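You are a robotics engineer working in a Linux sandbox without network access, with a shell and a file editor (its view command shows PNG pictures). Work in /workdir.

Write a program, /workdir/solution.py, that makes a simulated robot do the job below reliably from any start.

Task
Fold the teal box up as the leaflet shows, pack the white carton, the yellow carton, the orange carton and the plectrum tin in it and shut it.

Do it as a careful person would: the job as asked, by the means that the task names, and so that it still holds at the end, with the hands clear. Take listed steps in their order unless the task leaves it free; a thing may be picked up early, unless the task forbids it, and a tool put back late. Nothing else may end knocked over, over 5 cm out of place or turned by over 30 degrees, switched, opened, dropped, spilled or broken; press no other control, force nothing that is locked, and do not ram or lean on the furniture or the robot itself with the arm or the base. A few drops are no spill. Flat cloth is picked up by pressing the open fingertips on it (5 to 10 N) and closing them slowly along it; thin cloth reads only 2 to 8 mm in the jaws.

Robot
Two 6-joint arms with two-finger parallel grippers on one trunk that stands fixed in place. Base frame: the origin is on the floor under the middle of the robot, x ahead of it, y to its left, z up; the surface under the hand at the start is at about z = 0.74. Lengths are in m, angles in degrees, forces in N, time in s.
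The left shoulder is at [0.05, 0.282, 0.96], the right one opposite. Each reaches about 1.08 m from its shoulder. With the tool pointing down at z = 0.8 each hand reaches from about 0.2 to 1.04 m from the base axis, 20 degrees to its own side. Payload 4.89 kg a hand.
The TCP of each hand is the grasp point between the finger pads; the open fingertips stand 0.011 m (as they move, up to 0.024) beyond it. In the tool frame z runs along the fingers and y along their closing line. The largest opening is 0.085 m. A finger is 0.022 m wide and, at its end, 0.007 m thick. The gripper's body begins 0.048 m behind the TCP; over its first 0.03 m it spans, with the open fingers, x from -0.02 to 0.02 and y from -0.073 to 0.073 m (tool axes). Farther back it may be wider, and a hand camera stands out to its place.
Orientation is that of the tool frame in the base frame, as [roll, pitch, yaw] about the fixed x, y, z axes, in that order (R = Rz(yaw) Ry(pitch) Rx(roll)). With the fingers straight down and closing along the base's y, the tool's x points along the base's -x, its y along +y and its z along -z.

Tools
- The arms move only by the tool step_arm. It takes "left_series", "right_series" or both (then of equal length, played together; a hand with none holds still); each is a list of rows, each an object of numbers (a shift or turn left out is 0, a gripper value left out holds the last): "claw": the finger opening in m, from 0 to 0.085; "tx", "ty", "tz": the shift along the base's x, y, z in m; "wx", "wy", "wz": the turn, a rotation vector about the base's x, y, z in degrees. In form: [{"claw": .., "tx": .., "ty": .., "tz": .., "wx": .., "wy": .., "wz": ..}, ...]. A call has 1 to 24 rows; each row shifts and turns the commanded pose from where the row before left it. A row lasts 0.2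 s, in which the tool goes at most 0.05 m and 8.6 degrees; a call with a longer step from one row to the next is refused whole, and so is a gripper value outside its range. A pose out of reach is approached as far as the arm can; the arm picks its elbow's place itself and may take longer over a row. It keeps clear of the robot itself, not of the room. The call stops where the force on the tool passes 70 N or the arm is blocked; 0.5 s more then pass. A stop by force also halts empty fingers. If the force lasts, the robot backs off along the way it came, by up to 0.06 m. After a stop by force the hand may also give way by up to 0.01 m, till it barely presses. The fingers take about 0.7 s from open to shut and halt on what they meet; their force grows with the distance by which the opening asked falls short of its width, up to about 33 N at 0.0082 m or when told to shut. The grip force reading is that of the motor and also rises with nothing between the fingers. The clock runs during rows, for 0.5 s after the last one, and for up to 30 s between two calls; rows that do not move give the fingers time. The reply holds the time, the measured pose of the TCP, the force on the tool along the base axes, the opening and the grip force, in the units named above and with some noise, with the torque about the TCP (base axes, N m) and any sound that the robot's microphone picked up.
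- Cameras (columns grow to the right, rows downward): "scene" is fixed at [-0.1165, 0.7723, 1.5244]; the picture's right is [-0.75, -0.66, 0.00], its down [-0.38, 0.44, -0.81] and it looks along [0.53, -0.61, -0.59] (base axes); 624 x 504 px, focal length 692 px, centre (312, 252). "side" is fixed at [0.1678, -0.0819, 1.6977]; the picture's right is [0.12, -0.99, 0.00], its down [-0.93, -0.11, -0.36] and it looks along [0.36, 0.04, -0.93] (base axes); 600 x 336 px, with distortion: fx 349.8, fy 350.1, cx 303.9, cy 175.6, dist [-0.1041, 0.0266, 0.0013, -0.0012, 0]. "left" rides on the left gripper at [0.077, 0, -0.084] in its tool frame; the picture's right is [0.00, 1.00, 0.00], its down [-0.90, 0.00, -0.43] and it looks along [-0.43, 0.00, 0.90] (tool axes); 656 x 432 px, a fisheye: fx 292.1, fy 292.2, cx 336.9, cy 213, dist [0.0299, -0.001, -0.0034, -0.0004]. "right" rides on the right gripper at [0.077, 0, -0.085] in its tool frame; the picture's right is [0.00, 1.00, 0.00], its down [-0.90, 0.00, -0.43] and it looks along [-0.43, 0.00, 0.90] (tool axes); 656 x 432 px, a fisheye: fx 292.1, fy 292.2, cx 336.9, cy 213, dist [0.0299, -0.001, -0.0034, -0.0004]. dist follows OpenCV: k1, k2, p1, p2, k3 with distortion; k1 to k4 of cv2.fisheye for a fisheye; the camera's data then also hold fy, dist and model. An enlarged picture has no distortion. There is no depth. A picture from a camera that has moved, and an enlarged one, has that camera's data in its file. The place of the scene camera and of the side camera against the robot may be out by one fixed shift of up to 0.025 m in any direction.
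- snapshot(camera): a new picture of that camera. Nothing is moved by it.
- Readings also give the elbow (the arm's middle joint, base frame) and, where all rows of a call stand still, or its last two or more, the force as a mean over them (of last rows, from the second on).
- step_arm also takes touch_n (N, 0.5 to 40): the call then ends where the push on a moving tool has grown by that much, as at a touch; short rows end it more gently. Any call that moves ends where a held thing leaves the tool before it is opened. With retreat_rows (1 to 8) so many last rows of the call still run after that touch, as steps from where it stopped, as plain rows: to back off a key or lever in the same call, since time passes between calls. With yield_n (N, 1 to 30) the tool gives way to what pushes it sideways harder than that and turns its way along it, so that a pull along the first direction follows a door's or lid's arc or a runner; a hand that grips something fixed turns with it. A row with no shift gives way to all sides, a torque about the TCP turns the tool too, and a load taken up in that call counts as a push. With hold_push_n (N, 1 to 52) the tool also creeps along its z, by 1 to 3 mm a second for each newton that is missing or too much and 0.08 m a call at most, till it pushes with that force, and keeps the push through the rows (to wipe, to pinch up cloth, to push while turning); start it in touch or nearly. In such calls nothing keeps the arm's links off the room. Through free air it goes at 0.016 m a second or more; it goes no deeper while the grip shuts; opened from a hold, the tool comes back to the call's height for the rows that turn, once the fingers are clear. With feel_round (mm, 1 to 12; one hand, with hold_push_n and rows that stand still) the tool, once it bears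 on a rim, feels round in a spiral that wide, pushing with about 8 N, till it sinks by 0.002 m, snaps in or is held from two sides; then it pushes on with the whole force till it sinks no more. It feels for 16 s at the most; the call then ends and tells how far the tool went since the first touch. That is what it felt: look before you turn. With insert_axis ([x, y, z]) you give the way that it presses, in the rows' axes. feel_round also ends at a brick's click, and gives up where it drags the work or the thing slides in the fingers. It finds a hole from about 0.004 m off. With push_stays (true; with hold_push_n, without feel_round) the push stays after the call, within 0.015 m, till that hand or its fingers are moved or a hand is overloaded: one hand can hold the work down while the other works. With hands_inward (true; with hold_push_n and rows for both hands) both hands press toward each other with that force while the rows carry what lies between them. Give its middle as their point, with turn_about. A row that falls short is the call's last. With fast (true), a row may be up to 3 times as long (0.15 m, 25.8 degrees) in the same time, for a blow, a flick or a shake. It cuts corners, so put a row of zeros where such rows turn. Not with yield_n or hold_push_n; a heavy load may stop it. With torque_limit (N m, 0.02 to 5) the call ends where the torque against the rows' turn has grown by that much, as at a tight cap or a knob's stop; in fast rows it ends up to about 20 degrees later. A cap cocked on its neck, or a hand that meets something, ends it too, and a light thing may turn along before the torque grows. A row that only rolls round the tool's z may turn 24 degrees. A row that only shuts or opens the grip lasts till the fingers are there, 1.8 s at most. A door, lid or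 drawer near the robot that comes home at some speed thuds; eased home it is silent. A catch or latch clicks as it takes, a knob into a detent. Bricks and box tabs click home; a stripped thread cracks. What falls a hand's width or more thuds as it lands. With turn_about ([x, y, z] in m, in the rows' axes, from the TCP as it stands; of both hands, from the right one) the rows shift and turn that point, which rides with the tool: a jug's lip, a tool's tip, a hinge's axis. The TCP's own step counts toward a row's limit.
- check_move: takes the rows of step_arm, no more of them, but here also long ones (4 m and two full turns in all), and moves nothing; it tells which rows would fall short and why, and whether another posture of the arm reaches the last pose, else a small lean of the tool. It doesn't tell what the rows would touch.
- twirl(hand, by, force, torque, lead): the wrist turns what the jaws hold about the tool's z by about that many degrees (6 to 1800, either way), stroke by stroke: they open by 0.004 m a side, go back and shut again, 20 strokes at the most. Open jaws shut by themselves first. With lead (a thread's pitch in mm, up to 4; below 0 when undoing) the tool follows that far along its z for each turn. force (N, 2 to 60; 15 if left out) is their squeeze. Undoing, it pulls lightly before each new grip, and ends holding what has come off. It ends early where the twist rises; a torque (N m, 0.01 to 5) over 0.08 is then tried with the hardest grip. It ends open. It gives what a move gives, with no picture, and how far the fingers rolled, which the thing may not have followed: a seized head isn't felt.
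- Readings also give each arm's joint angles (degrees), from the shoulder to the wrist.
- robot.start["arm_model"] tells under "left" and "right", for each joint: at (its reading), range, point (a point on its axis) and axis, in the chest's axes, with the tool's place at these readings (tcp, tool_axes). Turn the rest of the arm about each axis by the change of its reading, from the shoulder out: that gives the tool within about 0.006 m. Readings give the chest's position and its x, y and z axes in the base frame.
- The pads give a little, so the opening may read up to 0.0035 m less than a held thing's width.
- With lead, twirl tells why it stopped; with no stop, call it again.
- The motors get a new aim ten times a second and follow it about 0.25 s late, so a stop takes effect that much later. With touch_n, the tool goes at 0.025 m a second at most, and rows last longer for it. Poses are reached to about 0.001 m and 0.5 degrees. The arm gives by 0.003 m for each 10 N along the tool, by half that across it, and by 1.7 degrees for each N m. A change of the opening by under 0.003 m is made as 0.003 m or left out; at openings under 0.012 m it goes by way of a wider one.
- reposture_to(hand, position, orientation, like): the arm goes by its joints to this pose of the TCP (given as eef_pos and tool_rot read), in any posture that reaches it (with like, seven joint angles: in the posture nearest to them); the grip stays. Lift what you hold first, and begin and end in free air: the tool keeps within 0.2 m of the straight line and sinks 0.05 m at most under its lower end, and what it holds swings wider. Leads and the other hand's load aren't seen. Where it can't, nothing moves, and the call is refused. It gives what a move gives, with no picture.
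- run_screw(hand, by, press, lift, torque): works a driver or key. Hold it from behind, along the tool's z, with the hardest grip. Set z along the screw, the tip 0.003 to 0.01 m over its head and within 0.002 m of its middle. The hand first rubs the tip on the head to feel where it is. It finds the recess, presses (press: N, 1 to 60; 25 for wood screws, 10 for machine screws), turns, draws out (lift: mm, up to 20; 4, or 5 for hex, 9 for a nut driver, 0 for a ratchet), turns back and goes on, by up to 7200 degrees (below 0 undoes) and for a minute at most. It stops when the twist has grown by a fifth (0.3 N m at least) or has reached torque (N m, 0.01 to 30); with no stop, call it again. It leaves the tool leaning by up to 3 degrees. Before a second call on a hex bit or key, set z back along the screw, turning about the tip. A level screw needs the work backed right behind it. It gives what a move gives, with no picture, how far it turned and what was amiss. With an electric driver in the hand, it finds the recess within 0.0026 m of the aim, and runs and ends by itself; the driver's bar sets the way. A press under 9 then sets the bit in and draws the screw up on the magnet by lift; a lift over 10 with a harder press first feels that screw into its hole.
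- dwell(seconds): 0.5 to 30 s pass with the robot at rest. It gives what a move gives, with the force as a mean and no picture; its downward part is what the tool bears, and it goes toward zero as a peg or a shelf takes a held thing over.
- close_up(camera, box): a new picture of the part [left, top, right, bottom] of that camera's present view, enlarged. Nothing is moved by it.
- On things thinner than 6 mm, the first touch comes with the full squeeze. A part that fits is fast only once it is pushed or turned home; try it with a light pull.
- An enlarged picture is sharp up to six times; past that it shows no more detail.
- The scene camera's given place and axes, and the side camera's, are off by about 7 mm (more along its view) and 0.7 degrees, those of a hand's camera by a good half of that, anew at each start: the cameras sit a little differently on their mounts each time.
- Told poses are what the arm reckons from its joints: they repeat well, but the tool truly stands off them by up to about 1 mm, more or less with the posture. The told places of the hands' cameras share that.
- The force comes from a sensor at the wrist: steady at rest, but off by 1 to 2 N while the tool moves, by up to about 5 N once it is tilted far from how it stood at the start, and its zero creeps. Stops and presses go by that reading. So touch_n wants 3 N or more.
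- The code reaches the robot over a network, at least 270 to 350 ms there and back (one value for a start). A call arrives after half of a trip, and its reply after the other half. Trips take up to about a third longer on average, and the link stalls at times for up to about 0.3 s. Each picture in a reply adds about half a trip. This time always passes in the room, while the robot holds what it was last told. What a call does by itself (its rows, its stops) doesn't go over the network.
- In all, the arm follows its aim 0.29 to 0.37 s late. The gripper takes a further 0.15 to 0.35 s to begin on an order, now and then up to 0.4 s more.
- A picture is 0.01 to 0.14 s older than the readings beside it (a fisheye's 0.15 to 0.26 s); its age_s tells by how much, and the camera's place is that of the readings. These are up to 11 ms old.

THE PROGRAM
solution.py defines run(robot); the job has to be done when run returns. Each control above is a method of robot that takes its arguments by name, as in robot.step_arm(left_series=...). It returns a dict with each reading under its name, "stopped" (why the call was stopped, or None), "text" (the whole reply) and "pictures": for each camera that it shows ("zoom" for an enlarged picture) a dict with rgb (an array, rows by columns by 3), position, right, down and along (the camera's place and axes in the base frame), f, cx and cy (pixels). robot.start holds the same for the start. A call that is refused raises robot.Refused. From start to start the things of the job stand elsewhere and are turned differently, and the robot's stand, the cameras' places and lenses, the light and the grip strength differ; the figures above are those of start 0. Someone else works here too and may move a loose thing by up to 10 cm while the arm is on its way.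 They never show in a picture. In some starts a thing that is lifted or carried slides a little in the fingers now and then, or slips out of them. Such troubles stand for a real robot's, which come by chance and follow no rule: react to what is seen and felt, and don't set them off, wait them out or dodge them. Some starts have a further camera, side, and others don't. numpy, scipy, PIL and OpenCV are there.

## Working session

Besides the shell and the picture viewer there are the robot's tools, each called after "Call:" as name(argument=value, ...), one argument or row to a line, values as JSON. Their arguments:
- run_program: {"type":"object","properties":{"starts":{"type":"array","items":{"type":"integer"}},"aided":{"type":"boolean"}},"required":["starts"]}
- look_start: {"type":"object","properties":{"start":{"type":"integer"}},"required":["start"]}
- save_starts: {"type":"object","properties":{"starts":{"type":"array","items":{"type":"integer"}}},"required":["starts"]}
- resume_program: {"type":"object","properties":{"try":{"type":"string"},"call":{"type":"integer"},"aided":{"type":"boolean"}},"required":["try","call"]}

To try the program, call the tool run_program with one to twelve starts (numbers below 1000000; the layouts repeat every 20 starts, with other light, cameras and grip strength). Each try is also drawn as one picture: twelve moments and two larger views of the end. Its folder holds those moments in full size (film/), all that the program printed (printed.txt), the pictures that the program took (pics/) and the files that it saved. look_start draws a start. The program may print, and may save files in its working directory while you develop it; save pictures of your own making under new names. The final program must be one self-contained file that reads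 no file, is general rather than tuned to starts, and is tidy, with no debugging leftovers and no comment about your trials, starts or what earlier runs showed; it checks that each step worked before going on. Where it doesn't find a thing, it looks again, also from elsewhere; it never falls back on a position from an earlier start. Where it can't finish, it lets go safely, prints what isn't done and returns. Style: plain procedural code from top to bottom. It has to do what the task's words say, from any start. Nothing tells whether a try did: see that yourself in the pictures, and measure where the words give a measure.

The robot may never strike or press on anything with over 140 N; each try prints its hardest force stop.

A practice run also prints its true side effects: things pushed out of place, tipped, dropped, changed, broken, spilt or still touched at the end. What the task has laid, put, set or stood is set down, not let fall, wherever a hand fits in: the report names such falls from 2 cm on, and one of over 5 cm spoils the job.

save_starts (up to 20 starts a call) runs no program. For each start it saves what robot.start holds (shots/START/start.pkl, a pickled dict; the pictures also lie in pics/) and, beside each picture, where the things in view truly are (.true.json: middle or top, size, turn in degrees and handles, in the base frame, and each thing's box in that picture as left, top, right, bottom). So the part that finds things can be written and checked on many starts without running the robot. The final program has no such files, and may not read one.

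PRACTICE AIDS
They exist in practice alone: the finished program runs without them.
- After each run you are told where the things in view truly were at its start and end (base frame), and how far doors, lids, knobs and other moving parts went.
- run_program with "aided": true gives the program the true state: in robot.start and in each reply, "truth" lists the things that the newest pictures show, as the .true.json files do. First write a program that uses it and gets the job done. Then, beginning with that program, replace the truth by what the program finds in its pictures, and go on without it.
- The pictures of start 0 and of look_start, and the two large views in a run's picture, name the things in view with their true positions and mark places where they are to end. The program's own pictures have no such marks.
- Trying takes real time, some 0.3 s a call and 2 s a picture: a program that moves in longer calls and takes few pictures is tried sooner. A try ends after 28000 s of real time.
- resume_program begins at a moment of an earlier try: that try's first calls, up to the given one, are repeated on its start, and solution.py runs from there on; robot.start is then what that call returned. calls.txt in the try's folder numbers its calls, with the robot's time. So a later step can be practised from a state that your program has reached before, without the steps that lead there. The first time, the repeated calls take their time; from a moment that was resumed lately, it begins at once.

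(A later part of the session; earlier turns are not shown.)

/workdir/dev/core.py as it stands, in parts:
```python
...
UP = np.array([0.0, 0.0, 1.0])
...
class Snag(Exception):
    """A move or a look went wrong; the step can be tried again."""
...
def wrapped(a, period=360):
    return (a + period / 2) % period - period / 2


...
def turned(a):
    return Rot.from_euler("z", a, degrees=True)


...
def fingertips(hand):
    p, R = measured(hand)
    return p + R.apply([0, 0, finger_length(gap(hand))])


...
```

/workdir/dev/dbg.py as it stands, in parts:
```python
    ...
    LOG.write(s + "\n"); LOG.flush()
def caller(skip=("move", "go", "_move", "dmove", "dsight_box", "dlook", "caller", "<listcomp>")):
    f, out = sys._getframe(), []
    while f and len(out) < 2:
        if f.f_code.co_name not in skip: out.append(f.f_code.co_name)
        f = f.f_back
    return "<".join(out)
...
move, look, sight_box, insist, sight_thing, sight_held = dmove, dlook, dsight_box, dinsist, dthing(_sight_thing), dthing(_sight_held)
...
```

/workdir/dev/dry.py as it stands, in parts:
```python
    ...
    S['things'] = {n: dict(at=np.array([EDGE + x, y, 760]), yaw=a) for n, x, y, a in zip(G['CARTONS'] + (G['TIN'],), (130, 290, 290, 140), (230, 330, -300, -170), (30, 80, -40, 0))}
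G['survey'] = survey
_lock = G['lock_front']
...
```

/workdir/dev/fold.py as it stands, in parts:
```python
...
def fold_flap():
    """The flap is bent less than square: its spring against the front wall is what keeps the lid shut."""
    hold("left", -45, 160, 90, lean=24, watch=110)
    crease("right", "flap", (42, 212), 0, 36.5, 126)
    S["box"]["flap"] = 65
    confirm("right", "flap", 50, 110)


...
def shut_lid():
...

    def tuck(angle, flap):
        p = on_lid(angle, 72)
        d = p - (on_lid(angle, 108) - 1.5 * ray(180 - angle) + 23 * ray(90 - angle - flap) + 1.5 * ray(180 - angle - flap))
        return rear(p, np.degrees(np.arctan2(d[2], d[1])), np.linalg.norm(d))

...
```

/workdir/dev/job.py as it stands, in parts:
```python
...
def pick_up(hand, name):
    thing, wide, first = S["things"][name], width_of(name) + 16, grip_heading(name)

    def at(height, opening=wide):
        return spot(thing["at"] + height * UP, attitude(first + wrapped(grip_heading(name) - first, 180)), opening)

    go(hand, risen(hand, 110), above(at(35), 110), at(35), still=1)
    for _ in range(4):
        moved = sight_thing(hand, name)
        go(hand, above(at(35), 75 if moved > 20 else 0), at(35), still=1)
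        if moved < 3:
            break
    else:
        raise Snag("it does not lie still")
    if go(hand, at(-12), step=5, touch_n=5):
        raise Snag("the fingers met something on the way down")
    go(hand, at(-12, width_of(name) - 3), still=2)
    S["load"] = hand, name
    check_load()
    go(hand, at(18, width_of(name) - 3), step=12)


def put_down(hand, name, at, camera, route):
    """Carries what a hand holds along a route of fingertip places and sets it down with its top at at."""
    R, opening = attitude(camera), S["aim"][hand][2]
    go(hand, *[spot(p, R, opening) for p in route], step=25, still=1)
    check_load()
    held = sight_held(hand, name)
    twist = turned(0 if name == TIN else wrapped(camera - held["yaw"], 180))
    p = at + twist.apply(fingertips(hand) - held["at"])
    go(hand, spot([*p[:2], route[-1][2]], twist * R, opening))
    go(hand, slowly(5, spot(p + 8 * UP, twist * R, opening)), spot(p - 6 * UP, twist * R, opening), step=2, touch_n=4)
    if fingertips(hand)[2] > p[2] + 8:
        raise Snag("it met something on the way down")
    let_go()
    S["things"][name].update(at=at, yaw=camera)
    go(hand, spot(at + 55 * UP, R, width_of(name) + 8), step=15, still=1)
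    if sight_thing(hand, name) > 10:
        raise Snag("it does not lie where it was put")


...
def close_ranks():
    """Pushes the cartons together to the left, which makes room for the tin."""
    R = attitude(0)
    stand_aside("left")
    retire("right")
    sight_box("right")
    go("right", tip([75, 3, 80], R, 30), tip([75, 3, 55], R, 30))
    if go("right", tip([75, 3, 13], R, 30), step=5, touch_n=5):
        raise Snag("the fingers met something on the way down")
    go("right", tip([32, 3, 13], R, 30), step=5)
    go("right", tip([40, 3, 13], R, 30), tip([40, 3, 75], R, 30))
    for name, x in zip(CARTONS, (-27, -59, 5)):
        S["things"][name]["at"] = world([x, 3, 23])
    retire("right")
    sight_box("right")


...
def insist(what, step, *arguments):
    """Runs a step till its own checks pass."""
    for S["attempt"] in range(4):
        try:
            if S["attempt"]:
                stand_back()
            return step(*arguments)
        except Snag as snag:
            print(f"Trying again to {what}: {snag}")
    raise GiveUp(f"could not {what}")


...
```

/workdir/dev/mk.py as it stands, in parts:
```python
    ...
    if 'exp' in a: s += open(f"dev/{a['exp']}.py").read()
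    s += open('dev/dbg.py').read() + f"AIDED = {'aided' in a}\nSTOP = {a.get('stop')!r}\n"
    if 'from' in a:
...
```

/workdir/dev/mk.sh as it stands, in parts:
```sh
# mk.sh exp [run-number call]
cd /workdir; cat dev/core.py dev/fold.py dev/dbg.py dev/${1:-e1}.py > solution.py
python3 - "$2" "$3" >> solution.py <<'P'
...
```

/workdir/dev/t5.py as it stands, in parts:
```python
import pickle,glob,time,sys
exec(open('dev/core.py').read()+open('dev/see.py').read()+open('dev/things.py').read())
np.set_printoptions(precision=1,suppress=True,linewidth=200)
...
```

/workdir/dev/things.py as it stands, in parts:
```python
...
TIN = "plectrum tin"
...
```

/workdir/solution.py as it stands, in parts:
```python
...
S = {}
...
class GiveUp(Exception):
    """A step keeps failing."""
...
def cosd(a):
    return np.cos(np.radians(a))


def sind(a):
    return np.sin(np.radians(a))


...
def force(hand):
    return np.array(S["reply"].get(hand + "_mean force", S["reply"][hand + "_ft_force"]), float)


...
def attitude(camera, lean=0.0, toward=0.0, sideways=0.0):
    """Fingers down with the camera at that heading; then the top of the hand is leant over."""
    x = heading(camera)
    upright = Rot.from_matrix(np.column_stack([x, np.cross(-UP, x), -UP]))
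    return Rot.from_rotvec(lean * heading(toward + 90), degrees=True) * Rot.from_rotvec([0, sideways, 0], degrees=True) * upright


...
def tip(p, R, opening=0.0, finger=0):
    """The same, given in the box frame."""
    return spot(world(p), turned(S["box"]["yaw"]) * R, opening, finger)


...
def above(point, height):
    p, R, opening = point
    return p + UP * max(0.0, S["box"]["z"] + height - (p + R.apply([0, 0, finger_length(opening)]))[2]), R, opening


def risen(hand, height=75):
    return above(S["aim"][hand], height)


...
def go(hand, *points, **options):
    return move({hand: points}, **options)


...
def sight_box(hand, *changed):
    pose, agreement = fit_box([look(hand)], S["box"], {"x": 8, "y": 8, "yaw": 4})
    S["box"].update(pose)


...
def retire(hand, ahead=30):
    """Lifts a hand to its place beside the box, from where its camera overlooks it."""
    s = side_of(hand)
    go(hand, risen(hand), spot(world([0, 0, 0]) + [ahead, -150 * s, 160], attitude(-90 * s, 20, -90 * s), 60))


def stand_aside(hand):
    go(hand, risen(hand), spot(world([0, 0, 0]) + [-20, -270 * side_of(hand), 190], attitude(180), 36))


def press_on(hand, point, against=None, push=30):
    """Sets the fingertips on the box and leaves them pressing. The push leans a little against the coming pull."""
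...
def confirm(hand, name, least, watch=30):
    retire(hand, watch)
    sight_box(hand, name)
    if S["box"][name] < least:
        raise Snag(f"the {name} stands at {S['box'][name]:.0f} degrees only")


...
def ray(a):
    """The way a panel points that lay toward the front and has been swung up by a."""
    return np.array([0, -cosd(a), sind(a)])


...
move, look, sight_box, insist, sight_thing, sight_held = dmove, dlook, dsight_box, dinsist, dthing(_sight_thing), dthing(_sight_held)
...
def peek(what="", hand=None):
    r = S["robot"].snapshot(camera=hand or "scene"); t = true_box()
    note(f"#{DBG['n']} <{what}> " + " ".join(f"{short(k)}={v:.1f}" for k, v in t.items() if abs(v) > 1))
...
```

```bash
cd /workdir; cut -c1-250 runs/052_start20/log.txt | grep -v "retire<\|stand_aside" | awk '/== 19/{f=1} f' | head -60;  grep "THING\|PRINT" runs/052_start20/log.txt | head -12 | cut -c1-200
```

```text
== 19 push the cartons together
#297 BOX close_ranks<insist [497.1   1.3 -92.6] moved [ 0.2 -0.  -0.1] err [ 0.1 -0.7 -0.6] front=89 ledge=89(80) inner=89(98) back=40 flap=52 LS=91 LFE=90 LBE=87 LW=91 RS=91 RFE=90 RBE=87 RW=90
#298 t=658.3 close_ranks<insist r [74.6  2.5 54.5] err [-0.4 -0.3 -0.5] F [0.7 0.4 0.9] o 30.2 
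#299 t=661.1 close_ranks<insist r [74.5  2.9 12.6] err [-0.4 -0.  -0.4] F [ 0.  -0.1  0.6] o 30.2 
#300 t=663.9 close_ranks<insist r [31.9  2.5 12.4] err [ 0.  -0.4 -0.6] F [ 1.7 -0.   0.8] o 30.2 
#301 t=665.4 close_ranks<insist r [39.5  2.2 74.7] err [-0.4 -0.7 -0.3] F [-0.   0.1  0. ] o 30.2 
#303 BOX close_ranks<insist [497.1   1.6 -92.5] moved [-0.   0.3  0.1] err [ 0.1 -0.4 -0.5] front=89 ledge=89(80) inner=89(98) back=40 flap=52 LS=91 LFE=90 LBE=87 LW=91 RS=91 RFE=90 RBE=87 RW=90
== 20 pack the plectrum tin
#306 BOX pack<insist [497.1   1.8 -92.6] moved [-0.   0.3 -0. ] err [ 0.1 -0.2 -0.6] front=89 ledge=89(80) inner=89(98) back=40 flap=52 LS=91 LFE=90 LBE=87 LW=91 RS=91 RFE=90 RBE=87 RW=90
#307 t=675.5 pick_up<pack r [341.7 -30.9  49.6] err [ 0.2 -1.2 -1.5] F [-0.2  0.5  1.3] o 64.4 
#308 THING sight_thing plectrum tin local [341.9 -27.6  16. ] yaw 0 moved 2.1 err [ 1.  -0.5 -0.2] 60 tilt 0
#309 t=677.6 pick_up<pack r [342.1 -28.7  49.9] err [ 0.1 -1.1 -1.2] F [0.4 0.9 0.9] o 64.4 
#310 t=680.5 pick_up<pack r [341.9 -28.3   2.6] err [ 0.  -0.7 -1.5] F [0.6 0.6 1.5] o 64.4 
#311 t=682.9 pick_up<pack r [342.1 -28.6   3.6] err [ 0.1 -1.  -0.8] F [0.4 0.6 1.3] o 47.5 
#312 t=684.5 pick_up<pack r [342.2 -28.3  33.4] err [ 0.3 -0.7 -1. ] F [-0.   0.4  0.5] o 47.5 
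#313 t=689.0 put_down<pack r [50.5  1.6 64.5] err [-0.4 -1.4 -0.9] F [ 0.7 -0.1  0.4] o 47.5 
#314 THING sight_held plectrum tin local [45.   1.3 76.5] yaw 0 score 0.80 off [ 0.   5.5 12. ] err [-0.6  4.8 -0.7] -28 tilt 0
#315 t=690.7 put_down<pack r [55.8  1.9 64.5] err [-0.6 -1.4 -0.9] F [0.6 1.1 0.7] o 47.5 
#316 t=694.9 put_down<pack r [56.4  2.2  6.3] err [0. 0. 0.] F [0.7 0.  1. ] o 47.5 STOP stopped in row 16 (right hand): the force on the tool changed by as much as was asked; the commanded pose now  
#317 t=696.8 let_go<put_down r [56.4  2.2  8.2] err [0. 0. 0.] F [0.6 0.  1.2] o 56.9 
#318 t=698.4 let_go<put_down r [56.5  2.1 33.3] err [ 0.1 -0.1  0.1] F [0.6 1.  0.3] o 56.9 
#319 t=700.1 put_down<pack r [51.4  3.1 74.6] err [0.3 0.2 0.4] F [-0.2 -0.   1.2] o 56.9 
#320 THING sight_thing plectrum tin local [54.6  1.7 19. ] yaw 0 moved 3.8 err [-0.7  1.2 -0.2] -28 tilt 0
== 21 shut the lid
#322 BOX shut_lid<insist [497.    1.9 -92.6] moved [-0.   0.1 -0. ] err [ 0.  -0.1 -0.6] front=89 ledge=89(80) inner=89(98) back=40 flap=52 LS=91 LFE=90 LBE=87 LW=91 RS=91 RFE=90 RBE=87 RW=90
#323 t=706.5 press_on<shut_lid l [-56.6 -58.9  52.6] err [1.3 0.2 0.6] F [-0.5 -0.  -0.6] o 0.0 
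#324 t=708.5 press_on<shut_lid l [-57.  -58.4  48. ] err [ 0.8  0.2 -4.2] F [-1.   1.3 17.2] o 0.0 
#325 BOX shut_lid<insist [497.2   2.2 -92.7] moved [ 0.1  0.3 -0.1] err [ 0.2  0.2 -0.7] front=89 ledge=89(80) inner=89(98) back=40 flap=52 LS=91 LFE=90 LBE=87 LW=91 RS=91 RFE=90 RBE=87 RW=90
#326 t=711.8 shut_lid<insist r [ 29.3 156.3  76. ] err [-0.7 -0.  -0.1] F [-0.6  0.8  2.4] o 80.3 | hold [-1.   1.5 23.9] 
#327 t=715.6 shut_lid<insist r [ 30.3  46.8 137.2] err [ 0.3 -0.3  0.3] F [0.3 1.9 0.4] o 80.6 | hold [-1.   1.5 24.2] 
#328 t=719.2 shut_lid<insist r [ 29.9 -38.5  90.8] err [-0.2 -0.4  1.2] F [0.5 0.5 4.2] o 81.4 | hold [-0.9  1.4 23.9] 
#329 t=721.5 shut_lid<insist r [ 30.3 -22.7 102.8] err [0.2 0.9 7. ] F [ 2.6 -0.3 16.7] o 65.2 | hold [-1.   0.3 23.9] 
#330 t=724.5 shut_lid<insist r [ 30.3 -22.4  88.4] err [0.2 0.3 7. ] F [ 3.1  0.7 15.1] o 56.2 | hold [-1.1  0.3 23.9] 
#331 t=727.7 shut_lid<insist r [ 30.  -26.7  71.6] err [-0.1  1.4  8.3] F [ 5.1  2.9 17.3] o 55.1 | hold [-1.2  0.  23.8] 
#332 t=732.2 shut_lid<insist r [ 30.1 -41.   77.4] err [ 0.1  5.7 11.2] F [ 5.3 11.1 24.7] o 80.6 | hold [ -2.7 -10.5  26.1] 
#333 t=735.0 shut_lid<insist r [ 29.9 -43.9  71.2] err [-0.1  8.7 21.5] F [11.  15.5 46.4] o 86.0 | hold [ -3.7 -26.1  27.9] 
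#335 t=741.0 shut_lid<insist r [ 30.2 -54.4 110.5] err [ 0.2 -0.9  0.3] F [0.4 0.2 1.2] o 75.6 
#337 BOX confirm<shut_lid [ 504.2   -4.8 -107.7] moved [  7.1  -6.9 -15. ] err [ 0.2 -0.8  0.3] front=89 ledge=90(80) inner=90(98) back=50 lid=48 flap=-5 LS=91 LFE=90 LBE=87 LW=90 RS=91 RFE=90 RBE=88 RW=89
PRINT Trying again to shut the lid: the lid stands at 48 degrees only
#341 BOX shut_lid<insist [ 504.4   -4.4 -107.8] moved [ 0.2  0.4 -0. ] err [ 0.4 -0.4  0.2] front=89 ledge=90(80) inner=90(98) back=50 lid=48 flap=-5 LS=91 LFE=90 LBE=87 LW=90 RS=91 RFE=90 RBE=88 RW=89
#342 t=756.0 press_on<shut_lid l [-57.2 -59.1  50.6] err [ 0.7 -0.1 -1.4] F [-0.6  0.1 -1.1] o 0.0 
#343 t=758.0 press_on<shut_lid l [-57.3 -58.7  48.2] err [ 0.5 -0.1 -4. ] F [-0.3  1.3 18.9] o 0.0 
#344 BOX shut_lid<insist [ 504.3   -4.4 -107.7] moved [-0.2 -0.1  0. ] err [ 0.3 -0.4  0.3] front=89 ledge=90(80) inner=90(98) back=50 lid=48 flap=-5 LS=91 LFE=90 LBE=88 LW=90 RS=91 RFE=90 RBE=88 RW=89
#345 t=761.1 shut_lid<insist r [ 29.1 155.   76. ] err [-0.9 -1.2 -0.2] F [0.2 0.1 2.2] o 80.6 | hold [ 0.3  0.9 24.4] 
#346 t=764.9 shut_lid<insist r [ 30.6  46.8 136.4] err [ 0.6 -0.3 -0.8] F [ 2.8  3.7 -1.5] o 81.4 | hold [ 2.9 -5.9 24.7] 
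#347 t=769.2 shut_lid<insist r [ 33.5 -37.7  88.5] err [ 3.4  0.3 -1.1] F [14.9  7.7  1. ] o 81.4 | hold [-7.  -7.5 24.4] 
#348 t=771.5 shut_lid<insist r [ 33.7 -23.8  93.2] err [ 3.4  0.9 -0.2] F [15.5  5.   1.7] o 54.4 | hold [-7.9 -7.3 24.5] 
#349 t=774.5 shut_lid<insist r [ 34.8 -22.2  78.5] err [ 4.3  0.6 -0.4] F [18.8  8.   3. ] o 42.8 | hold [-10.2  -8.2  25.5] 
#350 t=777.1 shut_lid<insist r [ 28.8 -28.5  63.4] err [-1.3 -0.5  2.5] F [2.1 6.  5. ] o 42.5 | hold [-9.3 -8.1 24.7] 
#351 t=780.0 shut_lid<insist r [ 28.8 -46.9  67.4] err [-1.2  0.2  2.6] F [2.1 4.1 7. ] o 77.0 | hold [-9.  -8.3 24.8] 
#352 t=782.8 shut_lid<insist r [ 29.3 -54.9  47.4] err [-0.7 -1.4  1.6] F [0.9 2.5 3.8] o 76.3 | hold [-8.3 -7.9 25.3] 
#354 t=788.6 shut_lid<insist r [ 29.4 -54.5 109.8] err [-0.6 -1.  -0.4] F [0.7 0.5 0.4] o 75.6 
#356 BOX confirm<shut_lid [535.5  53.9 -99.7] moved [31.3 58.3  8. ] err [ 0.5 -0.1 -0.7] front=89 ledge=86 inner=90 back=90 lid=53 flap=-31 LS=91 LFE=90 LBE=88 LW=91 RS=91 RFE=90 RBE=87 RW=88
PRINT Trying again to shut the lid: the lid stands at 53 degrees only
#360 BOX shut_lid<insist [536.1  53.9 -99.7] moved [ 0.5  0.  -0. ] err [ 1.1 -0.1 -0.7] front=89 ledge=90(86) inner=90(93) back=50 lid=53 flap=-31 LS=91 LFE=90 LBE=88 LW=91 RS=91 RFE=90 RBE=87 RW=88
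#361 t=803.9 press_on<shut_lid l [-57.5 -58.7  51.4] err [ 0.4  0.3 -0.6] F [-0.3 -0.1 -0.8] o 0.0 
#362 t=805.9 press_on<shut_lid l [-57.5 -58.3  48.4] err [ 0.2  0.4 -3.8] F [ 0.3  1.  17.8] o 0.0 
#363 BOX shut_lid<insist [535.7  54.2 -99.9] moved [-0.4  0.3 -0.2] err [ 0.7  0.2 -0.9] front=89 ledge=90(86) inner=90(93) back=50 lid=53 flap=-31 LS=91 LFE=90 LBE=87 LW=91 RS=91 RFE=90 RBE=87 RW=88
#364 t=809.0 shut_lid<insist r [ 28.2 155.1  76.4] err [-1.8 -1.2  0.2] F [-0.5  1.6  3.4] o 80.6 | hold [ 0.4  1.1 24.3] 
#365 t=812.7 shut_lid<insist r [ 28.7  45.2 136.6] err [-1.3 -1.9 -0.3] F [-0.2  0.8  0.6] o 80.6 | hold [ 0.9  1.4 23.7] 
#246 THING sight_thing white carton local [-243.5 -127.4   20. ] yaw 0 moved 0.5 err [ 1.5 -1.  -0.2] 0 tilt 0
#252 THING sight_held white carton local [-5.8  3.7 77.4] yaw 178 score 1.10 off [-0.  -0.5 12. ] err [ 2.2 -0.6  0.3] -0 tilt 0
#258 THING sight_thing white carton local [-6.5  3.5 23. ] yaw -2 moved 1.1 err [ 1.   0.1 -0.2] 0 tilt 0
#263 THING sight_thing yellow carton local [-240.6   16.2   20. ] yaw -2 moved 1.9 err [ 1.5 -1.  -0.2] 0 tilt 0
#269 THING sight_held yellow carton local [-54.9   4.5  76.4] yaw 178 score 1.08 off [ 2.  -0.1 12. ] err [ 3.  -0.2 -1.8] -0 tilt 0
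#275 THING sight_thing yellow carton local [-55.4   0.4  23. ] yaw -3 moved 3.1 err [ 0.9 -0.5 -0.2] -1 tilt 0
#280 THING sight_thing orange carton local [250.2  87.5  20. ] yaw 80 moved 11.8 err [-0.6  0.5 -0.2] -0 tilt 0
#282 THING sight_thing orange carton local [249.8  88.1  20. ] yaw 81 moved 1.5 err [-0.   0.9 -0.2] 1 tilt 0
#288 THING sight_held orange carton local [43.3  1.3 77.7] yaw 177 score 1.08 off [ 0.5 -0.  12. ] err [ 0.3 -0.   0.6] -1 tilt 0
#294 THING sight_thing orange carton local [43.9  0.9 23. ] yaw 177 moved 2.5 err [-0.1 -0.6 -0.2] -1 tilt 0
#308 THING sight_thing plectrum tin local [341.9 -27.6  16. ] yaw 0 moved 2.1 err [ 1.  -0.5 -0.2] 60 tilt 0
#314 THING sight_held plectrum tin local [45.   1.3 76.5] yaw 0 score 0.80 off [ 0.   5.5 12. ] err [-0.6  4.8 -0.7] -28 tilt 0
```

```bash
cd /workdir; python3 dev/vw.py 052 308 314 320 325 plain c=2 w=600
```

```text
(no output)
```

View /tmp/m.png

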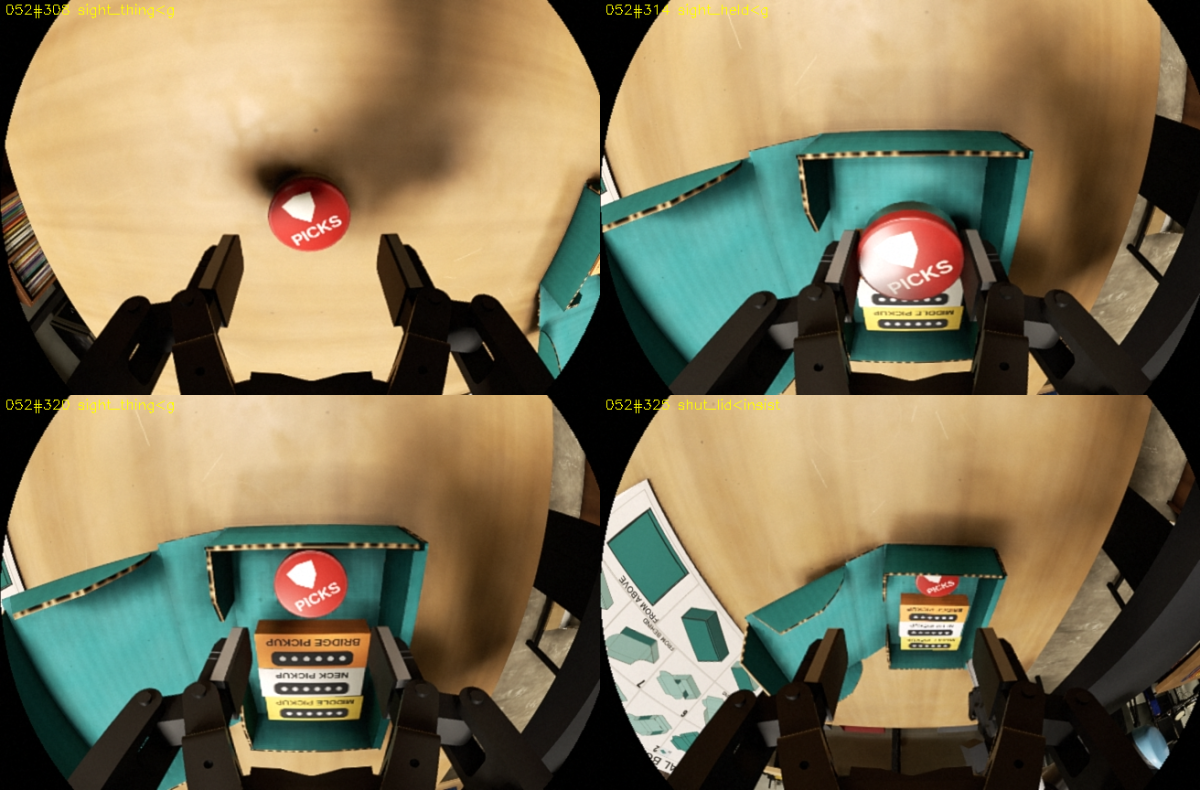

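```bash
cd /workdir; cat > dev/e1.py <<'E'


def shut_lid():
    def rear(p, lean, opening):
        R = attitude(0, lean, -90)
        return tip(p, R, opening, np.sign(R.apply([0, 1, 0])[1]))

    def behind(wall, off=0):
        return rear([30, 60.5 + 153 * cosd(wall) + off, 153 * sind(wall) - 14], 0, 80)

    def on_lid(angle, r):
        return np.array([30, 60, 46.5]) + r * ray(90 - angle) + 1.5 * ray(180 - angle)

    def tuck(angle, flap, opening=None):
        p = on_lid(angle, 72)
        d = p - (on_lid(angle, 108) - 1.5 * ray(180 - angle) + 23 * ray(90 - angle - flap) + 1.5 * ray(180 - angle - flap))
        return rear(p, np.degrees(np.arctan2(d[2], d[1])), opening or np.linalg.norm(d))

    def g(*p, **k):
        go("right", *p, **k); peek()
        if np.linalg.norm(force("right")) > 22: raise GiveUp("force")
    retire("right")
    sight_box("right")
    press_on("left", tip([-58, -59, 51], attitude(-90, 20, -90, -24)), push=25)
    S["holding"]["left"] = -58, -59
    sight_box("right")
    first = behind(36, 12)
    go("right", risen("right", 160), above(first, 160), first)
    g(*[behind(a) for a in (40, 50, 60, 70, 80)], step=12)
    g(*[rear(on_lid(a, r), lean, 80) for a, r, lean in ((10, 88, 0), (25, 82, -4), (40, 76, -12))], tuck(55, 35, 80), step=10)
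    g(tuck(56, 35), still=2, step=5)
    g(tuck(56, 60), still=2, step=3)
    g(tuck(57, 75), tuck(59, 90), step=2, still=2)
    g(tuck(62, 102), step=2, still=2)
    g(tuck(68, 102), step=3)
    g(tuck(74, 101), step=3)
    g(rear(on_lid(75, 72), 10, 50), rear(on_lid(76, 72), 3, 62), rear(on_lid(77, 72), 0, 75), step=2, still=1)
    g(rear(on_lid(85, 74), 0, 75), rear(on_lid(92, 76), 0, 75), step=4, still=3)
    stand_aside("left")
    g(risen("right", 110), step=10, still=5)
    S["box"].update(back=90, lid=90, flap=88)
    confirm("right", "lid", 84)
    raise GiveUp("x")
E
python3 dev/mk.py aided exp=e1 from=052_start20:20; sed -i 's/^    raise GiveUp(f"could not {what}")/&/' dev/job.py; python3 dev/mk.py aided exp=e1 from=052_start20:20 >/dev/null; sed -i 's/for S\["attempt"\] in range(4)/for S["attempt"] in range(1)/' solution.py
```

```text
052_start20 call 320 t 700.1 ['320 700.5 s snapshot']
```

Call:
resume_program(
  try="052_start20",
  call=320,
  aided=true,
)

```text
start 20: the program ran to its end; ended at 758 s after 34 calls; force stops 0; side effects: none; picture: runs/053_start20/film.png
truly, at the start (base frame, m): teal box middle [0.498, 0.055, 0.742], turned -99.0 degrees; white carton middle [0.418, 0.225, 0.75], turned 33.0 degrees; teal box inside top [0.5, 0.055, 0.743], turned -99.0 degrees; yellow carton middle [0.521, 0.242, 0.75], turned -2.0 degrees; orange carton middle [0.574, -0.253, 0.75], turned 80.0 degrees; plectrum tin middle [0.453, -0.338, 0.748], turned 120.0 degrees; teal box left lid wing middle [0.673, 0.132, 0.742], turned to 0.0 degrees (shut 90.0, open 0.0); teal box left back ear middle [0.596, 0.155, 0.742], turned to 0.0 degrees (shut 90.0, open 0.0); teal box left side middle [0.516, 0.168, 0.742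], turned to -0.0 degrees (shut 90.0, open 0.0); teal box right back ear middle [0.56, -0.07, 0.742], turned to 0.0 degrees (shut 90.0, open 0.0); teal box right lid wing middle [0.641, -0.072, 0.742], turned to 0.0 degrees (shut 90.0, open 0.0); teal box lid middle [0.654, 0.03, 0.742], turned to 0.0 degrees (shut 90.0, open 0.0); teal box back wall middle [0.579, 0.043, 0.742], turned to 0.0 degrees (shut 90.0, open 0.0); teal box left front ear middle [0.433, 0.181, 0.742], turned to -0.0 degrees (shut 90.0, open 0.0); teal box lid flap middle [0.726, 0.019, 0.741], turned to 0.0 degrees (shut 90.0, open 0.0); teal box right side middle [0.48, -0.057, 0.742], turned to -0.0 degrees (shut 90.0, open 0.0)
truly, at the end (base frame, m): teal box middle [0.495, 0.0, 0.741], turned -94.0 degrees; white carton middle [0.498, 0.027, 0.753], turned -4.0 degrees; teal box inside top [0.497, 0.0, 0.743], turned -94.0 degrees; yellow carton middle [0.498, 0.059, 0.753], turned -4.0 degrees; orange carton middle [0.495, -0.005, 0.753], turned -4.0 degrees; plectrum tin middle [0.493, -0.056, 0.751], turned -154.0 degrees; teal box right side middle [0.489, -0.091, 0.764], turned to 90.8 degrees (shut 90.0, open 0.0); teal box right lid wing middle [0.495, -0.087, 0.768], turned to 89.9 degrees (shut 90.0, open 0.0); teal box left side middle [0.501, 0.091, 0.764], turned to 90.8 degrees (shut 90.0, open 0.0); teal box left lid wing middle [0.506, 0.087, 0.768], turned to 89.8 degrees (shut 90.0, open 0.0); teal box right back ear middle [0.547, -0.069, 0.764], turned to 89.4 degrees (shut 90.0, open 0.0); teal box left back ear middle [0.555, 0.062, 0.764], turned to 89.4 degrees (shut 90.0, open 0.0); teal box wall top middle [0.439, 0.004, 0.787], turned to 80.5 degrees (shut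 90.0, open 0.0); teal box lid middle [0.502, 0.0, 0.784], turned to 95.2 degrees (shut 90.0, open 0.0); teal box inner wall middle [0.443, 0.004, 0.766], turned to 98.5 degrees (shut 90.0, open 0.0); teal box lid flap middle [0.448, 0.003, 0.763], turned to 84.4 degrees (shut 90.0, open 0.0)
truly, parts that move: teal box left lid wing turns from 90 (shut) to 0 (open) degrees: 0 at the start, 0 to 90.7 on the way, 89.8 at the end; teal box left back ear turns from 90 (shut) to 0 (open) degrees: 0 at the start, 0 to 90 on the way, 89.4 at the end; teal box left side turns from 90 (shut) to 0 (open) degrees: -0 at the start, -0 to 90.8 on the way, 90.8 at the end; teal box right back ear turns from 90 (shut) to 0 (open) degrees: 0 at the start, 0 to 89.4 on the way, 89.4 at the end; teal box right lid wing turns from 90 (shut) to 0 (open) degrees: 0 at the start, 0 to 90 on the way, 89.9 at the end; teal box lid turns from 90 (shut) to 0 (open) degrees: 0 at the start, 0 to 95.2 on the way, 95.2 at the end; teal box back wall turns from 90 (shut) to 0 (open) degrees: 0 at the start, 0 to 90.4 on the way, 87.3 at the end; teal box left front ear turns from 90 (shut) to 0 (open) degrees: -0 at the start, -0 to -0 on the way, -0 at the end
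The job is not done: x
```

```bash
cd /workdir; cut -c1-200 $(ls -d runs/* | tail -1)/log.txt | grep -v "retire<\|stand_aside" | sed 's/ \(LFE\|RFE\|LBE\|RBE\|inner\|ledge\)=[-0-9.()]*//g'
```

```text
== 21 shut the lid
#322 BOX shut_lid<insist [497.    2.  -92.6] moved [-0.1  0.2 -0. ] err [-0.  -0.  -0.6] front=89 back=40 flap=52 LS=91 LW=91 RS=91 RW=90
#323 t=706.5 press_on<shut_lid l [-57.5 -58.6  52.4] err [0.5 0.3 0.4] F [-0.5 -0.1 -0.6] o 0.0 
#324 t=708.5 press_on<shut_lid l [-57.5 -58.9  47.9] err [ 0.3 -0.3 -4.3] F [-2.7  1.5 17.4] o 0.0 
#325 BOX shut_lid<insist [497.    2.4 -92.5] moved [0.  0.4 0.1] err [ 0.   0.4 -0.5] front=89 back=40 flap=52 LS=91 LW=91 RS=91 RW=90
#326 t=711.8 shut_lid<insist r [ 29.4 156.3  76.4] err [-0.6  0.   0.3] F [-0.3  1.3  2.5] o 80.3 | hold [-3.5  2.  24.3] 
#327 t=715.6 g<shut_lid r [ 29.5  46.8 136.6] err [-0.5 -0.2 -0.3] F [0.9 1.9 0.8] o 80.6 | hold [-3.5  1.4 24.3] 
#328 <> x=497.0 y=2.0 yaw=-92.0 flap=52.4 lid=5.2 RW=90.0 front=89.4 LS=90.8 LW=90.7 back=75.9
#329 t=719.5 g<shut_lid r [ 29.4 -35.5 105.5] err [-0.6 -0.4  1.4] F [-0.7 -0.   3.5] o 81.4 | hold [-2.4  1.7 24.1] 
#330 <> x=497.0 y=2.0 yaw=-92.0 flap=52.2 lid=52.8 LW=90.7 front=89.4 LS=90.8 RW=90.0 RS=90.8
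#331 t=722.0 g<shut_lid r [ 29.3 -26.6  98.7] err [-0.7 -1.   0.6] F [ 0.9 -0.1  3.5] o 58.0 | hold [-1.7 -1.4 24.6] 
#332 <> x=495.0 yaw=-94.0 flap=50.4 lid=53.4 LW=90.7 RW=90.0 front=89.5 LS=90.8 RS=90.8 back=90.4
#333 t=724.3 g<shut_lid r [ 29.4 -25.8  93.5] err [-0.6 -0.9  0.3] F [-0.5 -0.4  2.8] o 53.3 | hold [-1.9 -1.2 24.4] 
#334 <> x=495.0 yaw=-94.0 flap=63.4 lid=55.7 LW=90.7 RW=90.0 front=89.5 LS=90.8 RS=90.8 back=89.1
#336 t=728.2 g<shut_lid r [ 29.8 -23.6  84.9] err [-0.4 -0.2  0.8] F [-0.3 -1.7  2.8] o 45.4 | hold [-1.7 -1.1 24.3] 
#337 <> x=495.0 yaw=-94.0 flap=77.2 lid=67.7 LW=90.7 RW=90.0 front=89.5 LS=90.8 RS=90.8
#338 t=730.7 g<shut_lid r [ 30.  -23.7  79.9] err [ 0.1 -0.6  1.2] F [-0.7 -2.2  3.4] o 42.1 | hold [-1.7 -1.  24.2] 
#339 <> x=495.0 yaw=-94.0 flap=90.6 lid=69.8 LW=90.4 RW=90.0 front=89.5 LS=90.8 RS=90.8
#340 t=733.1 g<shut_lid r [ 30.  -27.   70.8] err [-0.1 -0.9  1. ] F [ 0.6 -0.6  2.8] o 41.8 | hold [-1.4 -1.  24.1] 
#341 <> x=495.0 yaw=-94.0 flap=93.7 lid=73.1 LW=90.0 RW=89.9 front=89.5 LS=90.8 RS=90.8
#342 t=736.1 g<shut_lid r [ 29.8 -29.2  61.5] err [-0.2 -1.1  0.7] F [-0.1 -1.6  3.3] o 42.5 | hold [-1.5 -1.  24.1] 
#343 <> x=495.0 yaw=-94.0 flap=94.1 lid=77.7 front=89.5 LW=89.8 RW=89.9 LS=90.8 RS=90.8
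#344 t=739.6 g<shut_lid r [ 29.5 -46.3  65.6] err [-0.6  0.9  1.1] F [1.1 2.4 4.1] o 76.0 | hold [-1.4 -1.  24.2] 
#345 <> x=495.0 yaw=-94.0 flap=93.0 front=89.4 lid=79.3 LW=89.8 RW=89.9 LS=90.8 RS=90.8
#346 t=743.0 g<shut_lid r [ 29.3 -53.7  46. ] err [-0.8 -0.3  0.5] F [0.7 1.8 2.3] o 75.6 | hold [-1.5 -1.1 24.2] 
#347 <> x=495.0 yaw=-94.0 flap=84.9 front=89.5 lid=94.7 LS=90.8 LW=89.8 RW=89.9 RS=90.8
#349 t=749.2 g<shut_lid r [ 29.8 -53.5 110.1] err [-0.3  0.  -0.1] F [0.6 0.  1. ] o 75.6 
#350 <> x=495.0 yaw=-94.0 lid=95.2 front=89.4 flap=84.4 RW=89.9 RS=90.8 back=87.3 LW=89.8
#352 BOX confirm<shut_lid [496.2  -0.1 -94.4] moved [-0.8 -2.6 -1.9] err [ 1.2 -0.1 -0.4] front=89 back=87 lid=95 flap=84 LS=91 LW=91 RS=91 RW=90
PRINT The job is not done: x
```

```bash
cd /workdir; python3 - <<'E'
s=open('dev/fold.py').read()
a=s.index('    def tuck(angle, flap):')
s=s[:a]+'''    def tuck(angle, flap, opening=None):
        p = on_lid(angle, 72)
        d = p - (on_lid(angle, 108) - 1.5 * ray(180 - angle) + 23 * ray(90 - angle - flap) + 1.5 * ray(180 - angle - flap))
        return rear(p, np.degrees(np.arctan2(d[2], d[1])), opening or np.linalg.norm(d))

    retire("right")
    sight_box("right")
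    press_on("left", tip([-58, -59, 51], attitude(-90, 20, -90, -24)), push=25)
    S["holding"]["left"] = -58, -59
    sight_box("right")
    first = behind(36, 12)
    go("right", risen("right", 160), above(first, 160), first)
    go("right", *[behind(a) for a in (40, 50, 60, 70, 80)], step=12)
    gently("right", *[rear(on_lid(a, r), lean, 80) for a, r, lean in ((10, 88, 0), (25, 82, -4), (40, 76, -12))], tuck(55, 35, 80), step=5)
    gently("right", *[tuck(55, 35, opening) for opening in (74, 68, 62)], tuck(56, 35), tuck(56, 60), step=2, still=2)
    gently("right", tuck(57, 78), tuck(59, 95), tuck(62, 112), step=2, still=2)
    gently("right", tuck(68, 110), tuck(74, 106), step=3)
    gently("right", rear(on_lid(75, 72), 10, 50), rear(on_lid(76, 72), 3, 62), rear(on_lid(77, 72), 0, 75), step=2, still=1)
    gently("right", rear(on_lid(85, 74), 0, 75), rear(on_lid(91, 76), 0, 75), step=4, still=5)
    stand_aside("left")
    go("right", risen("right", 110), step=10, still=5)
    S["box"].update(back=88, lid=93, flap=86)
    confirm("right", "lid", 84)
'''
open('dev/fold.py','w').write(s)
s=open('dev/core.py').read()
s+='''

def gently(hand, *points, limit=16, **options):
    if go(hand, *points, touch_n=limit, **options):
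        raise Snag("the fingers met more resistance than they should")
'''
open('dev/core.py','w').write(s)
s=open('dev/job.py').read()
s=s.replace('''    if go(hand, at(-12), step=5, touch_n=5):
        raise Snag("the fingers met something on the way down")
''','''    gently(hand, at(-12), step=5, limit=5)
''').replace('''    if go("right", tip([75, 3, 13], R, 30), step=5, touch_n=5):
        raise Snag("the fingers met something on the way down")
''','''    gently("right", tip([75, 3, 13], R, 30), step=5, limit=5)
''')
s=s.replace('''    held = sight_held(hand, name)
''','''    held = {"at": fingertips(hand) + 12 * UP, "yaw": camera} if name == TIN else sight_held(hand, name)
''').replace('turned(0 if name == TIN else wrapped(camera - held["yaw"], 180))','turned(wrapped(camera - held["yaw"], 180))')
open('dev/job.py','w').write(s)
s=open('dev/dbg.py').read()
s=s.replace('"move", "go", ','"move", "go", "gently", ')
open('dev/dbg.py','w').write(s)
s=open('dev/fold.py').read()
s=s.replace('confirm("right", "flap", 50, 110)','confirm("right", "flap", 42, 110)').replace('S["box"]["flap"] = 65','S["box"]["flap"] = 55').replace('0, 36.5, 126)','0, 36.5, 126, 1)')
open('dev/fold.py','w').write(s)
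E
sed -i 's/if k.get(.touch_n.) and s.pts/if k.get("touch_n", 9) < 4.5 and s.pts/' dev/dry.py
python3 dev/mk.py final; python3 dev/dry.py 12 340 830 0 | tail -8;  python3 dev/mk.py aided
```

```text
Trying again to move the plectrum tin aside: it slipped out of the fingers
Traceback (most recent call last):
  File "/workdir/dev/dry.py", line 134, in <module>
    g['run'](f); print('calls', f.n, 'time', round(f.t))
    ~~~~~~~~^^^
  File "/workdir/solution.py", line 1098, in run
    prepare()
    ~~~~~~~^^
  File "/workdir/solution.py", line 1057, in prepare
    insist(f"move the {name} aside", move_aside, name)
    ~~~~~~^^^^^^^^^^^^^^^^^^^^^^^^^^^^^^^^^^^^^^^^^^^^
  File "/workdir/solution.py", line 1044, in insist
    return step(*arguments)
  File "/workdir/solution.py", line 937, in move_aside
    hunt(name)
    ~~~~^^^^^^
  File "/workdir/solution.py", line 511, in hunt
    found = [f for view in (look_round(places) if places else [look(hand)]) for f in (tins_in if name == TIN else cartons_in)(view, thing["at"], 220)
                                                               ~~~~^^^^^^
  File "/workdir/solution.py", line 228, in look
    return {"hand": hand, **S["robot"].snapshot(camera=hand)["pictures"][hand]}
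                            ^^^^^^^^^^^^^^^^^^^
AttributeError: 'Fake' object has no attribute 'snapshot'
```

```bash
cd /workdir; sed -i "s/^G\['survey'\] = survey/G['survey'] = survey; G['check_load'] = lambda: None/" dev/dry.py; python3 dev/mk.py final; python3 dev/dry.py 12 340 830 0 | tail -7;  python3 dev/mk.py aided
```

```text
230  {'front': (3, 'l', 'finger1'), 'ledge': (2, 'l', 'finger1'), 'inner': (4, 'l', 'finger1'), 'left front ear': (6, 'l', 'finger1')} press_on:549 < shut_lid:827
236 (9, 'row 8/8', 'L link-1', 'R smallbox')  gently:198 < shut_lid:836
237 (9, 'row 1/10', 'L link-1', 'R smallbox')  gently:198 < shut_lid:837
238 (9, 'row 11/11', 'L link-1', 'R smallbox')  gently:198 < shut_lid:838
239 (9, 'row 1/7', 'L link-1', 'R smallbox')  stand_aside:541 < shut_lid:839
The box is folded, packed and shut.
calls 243 time 643
```

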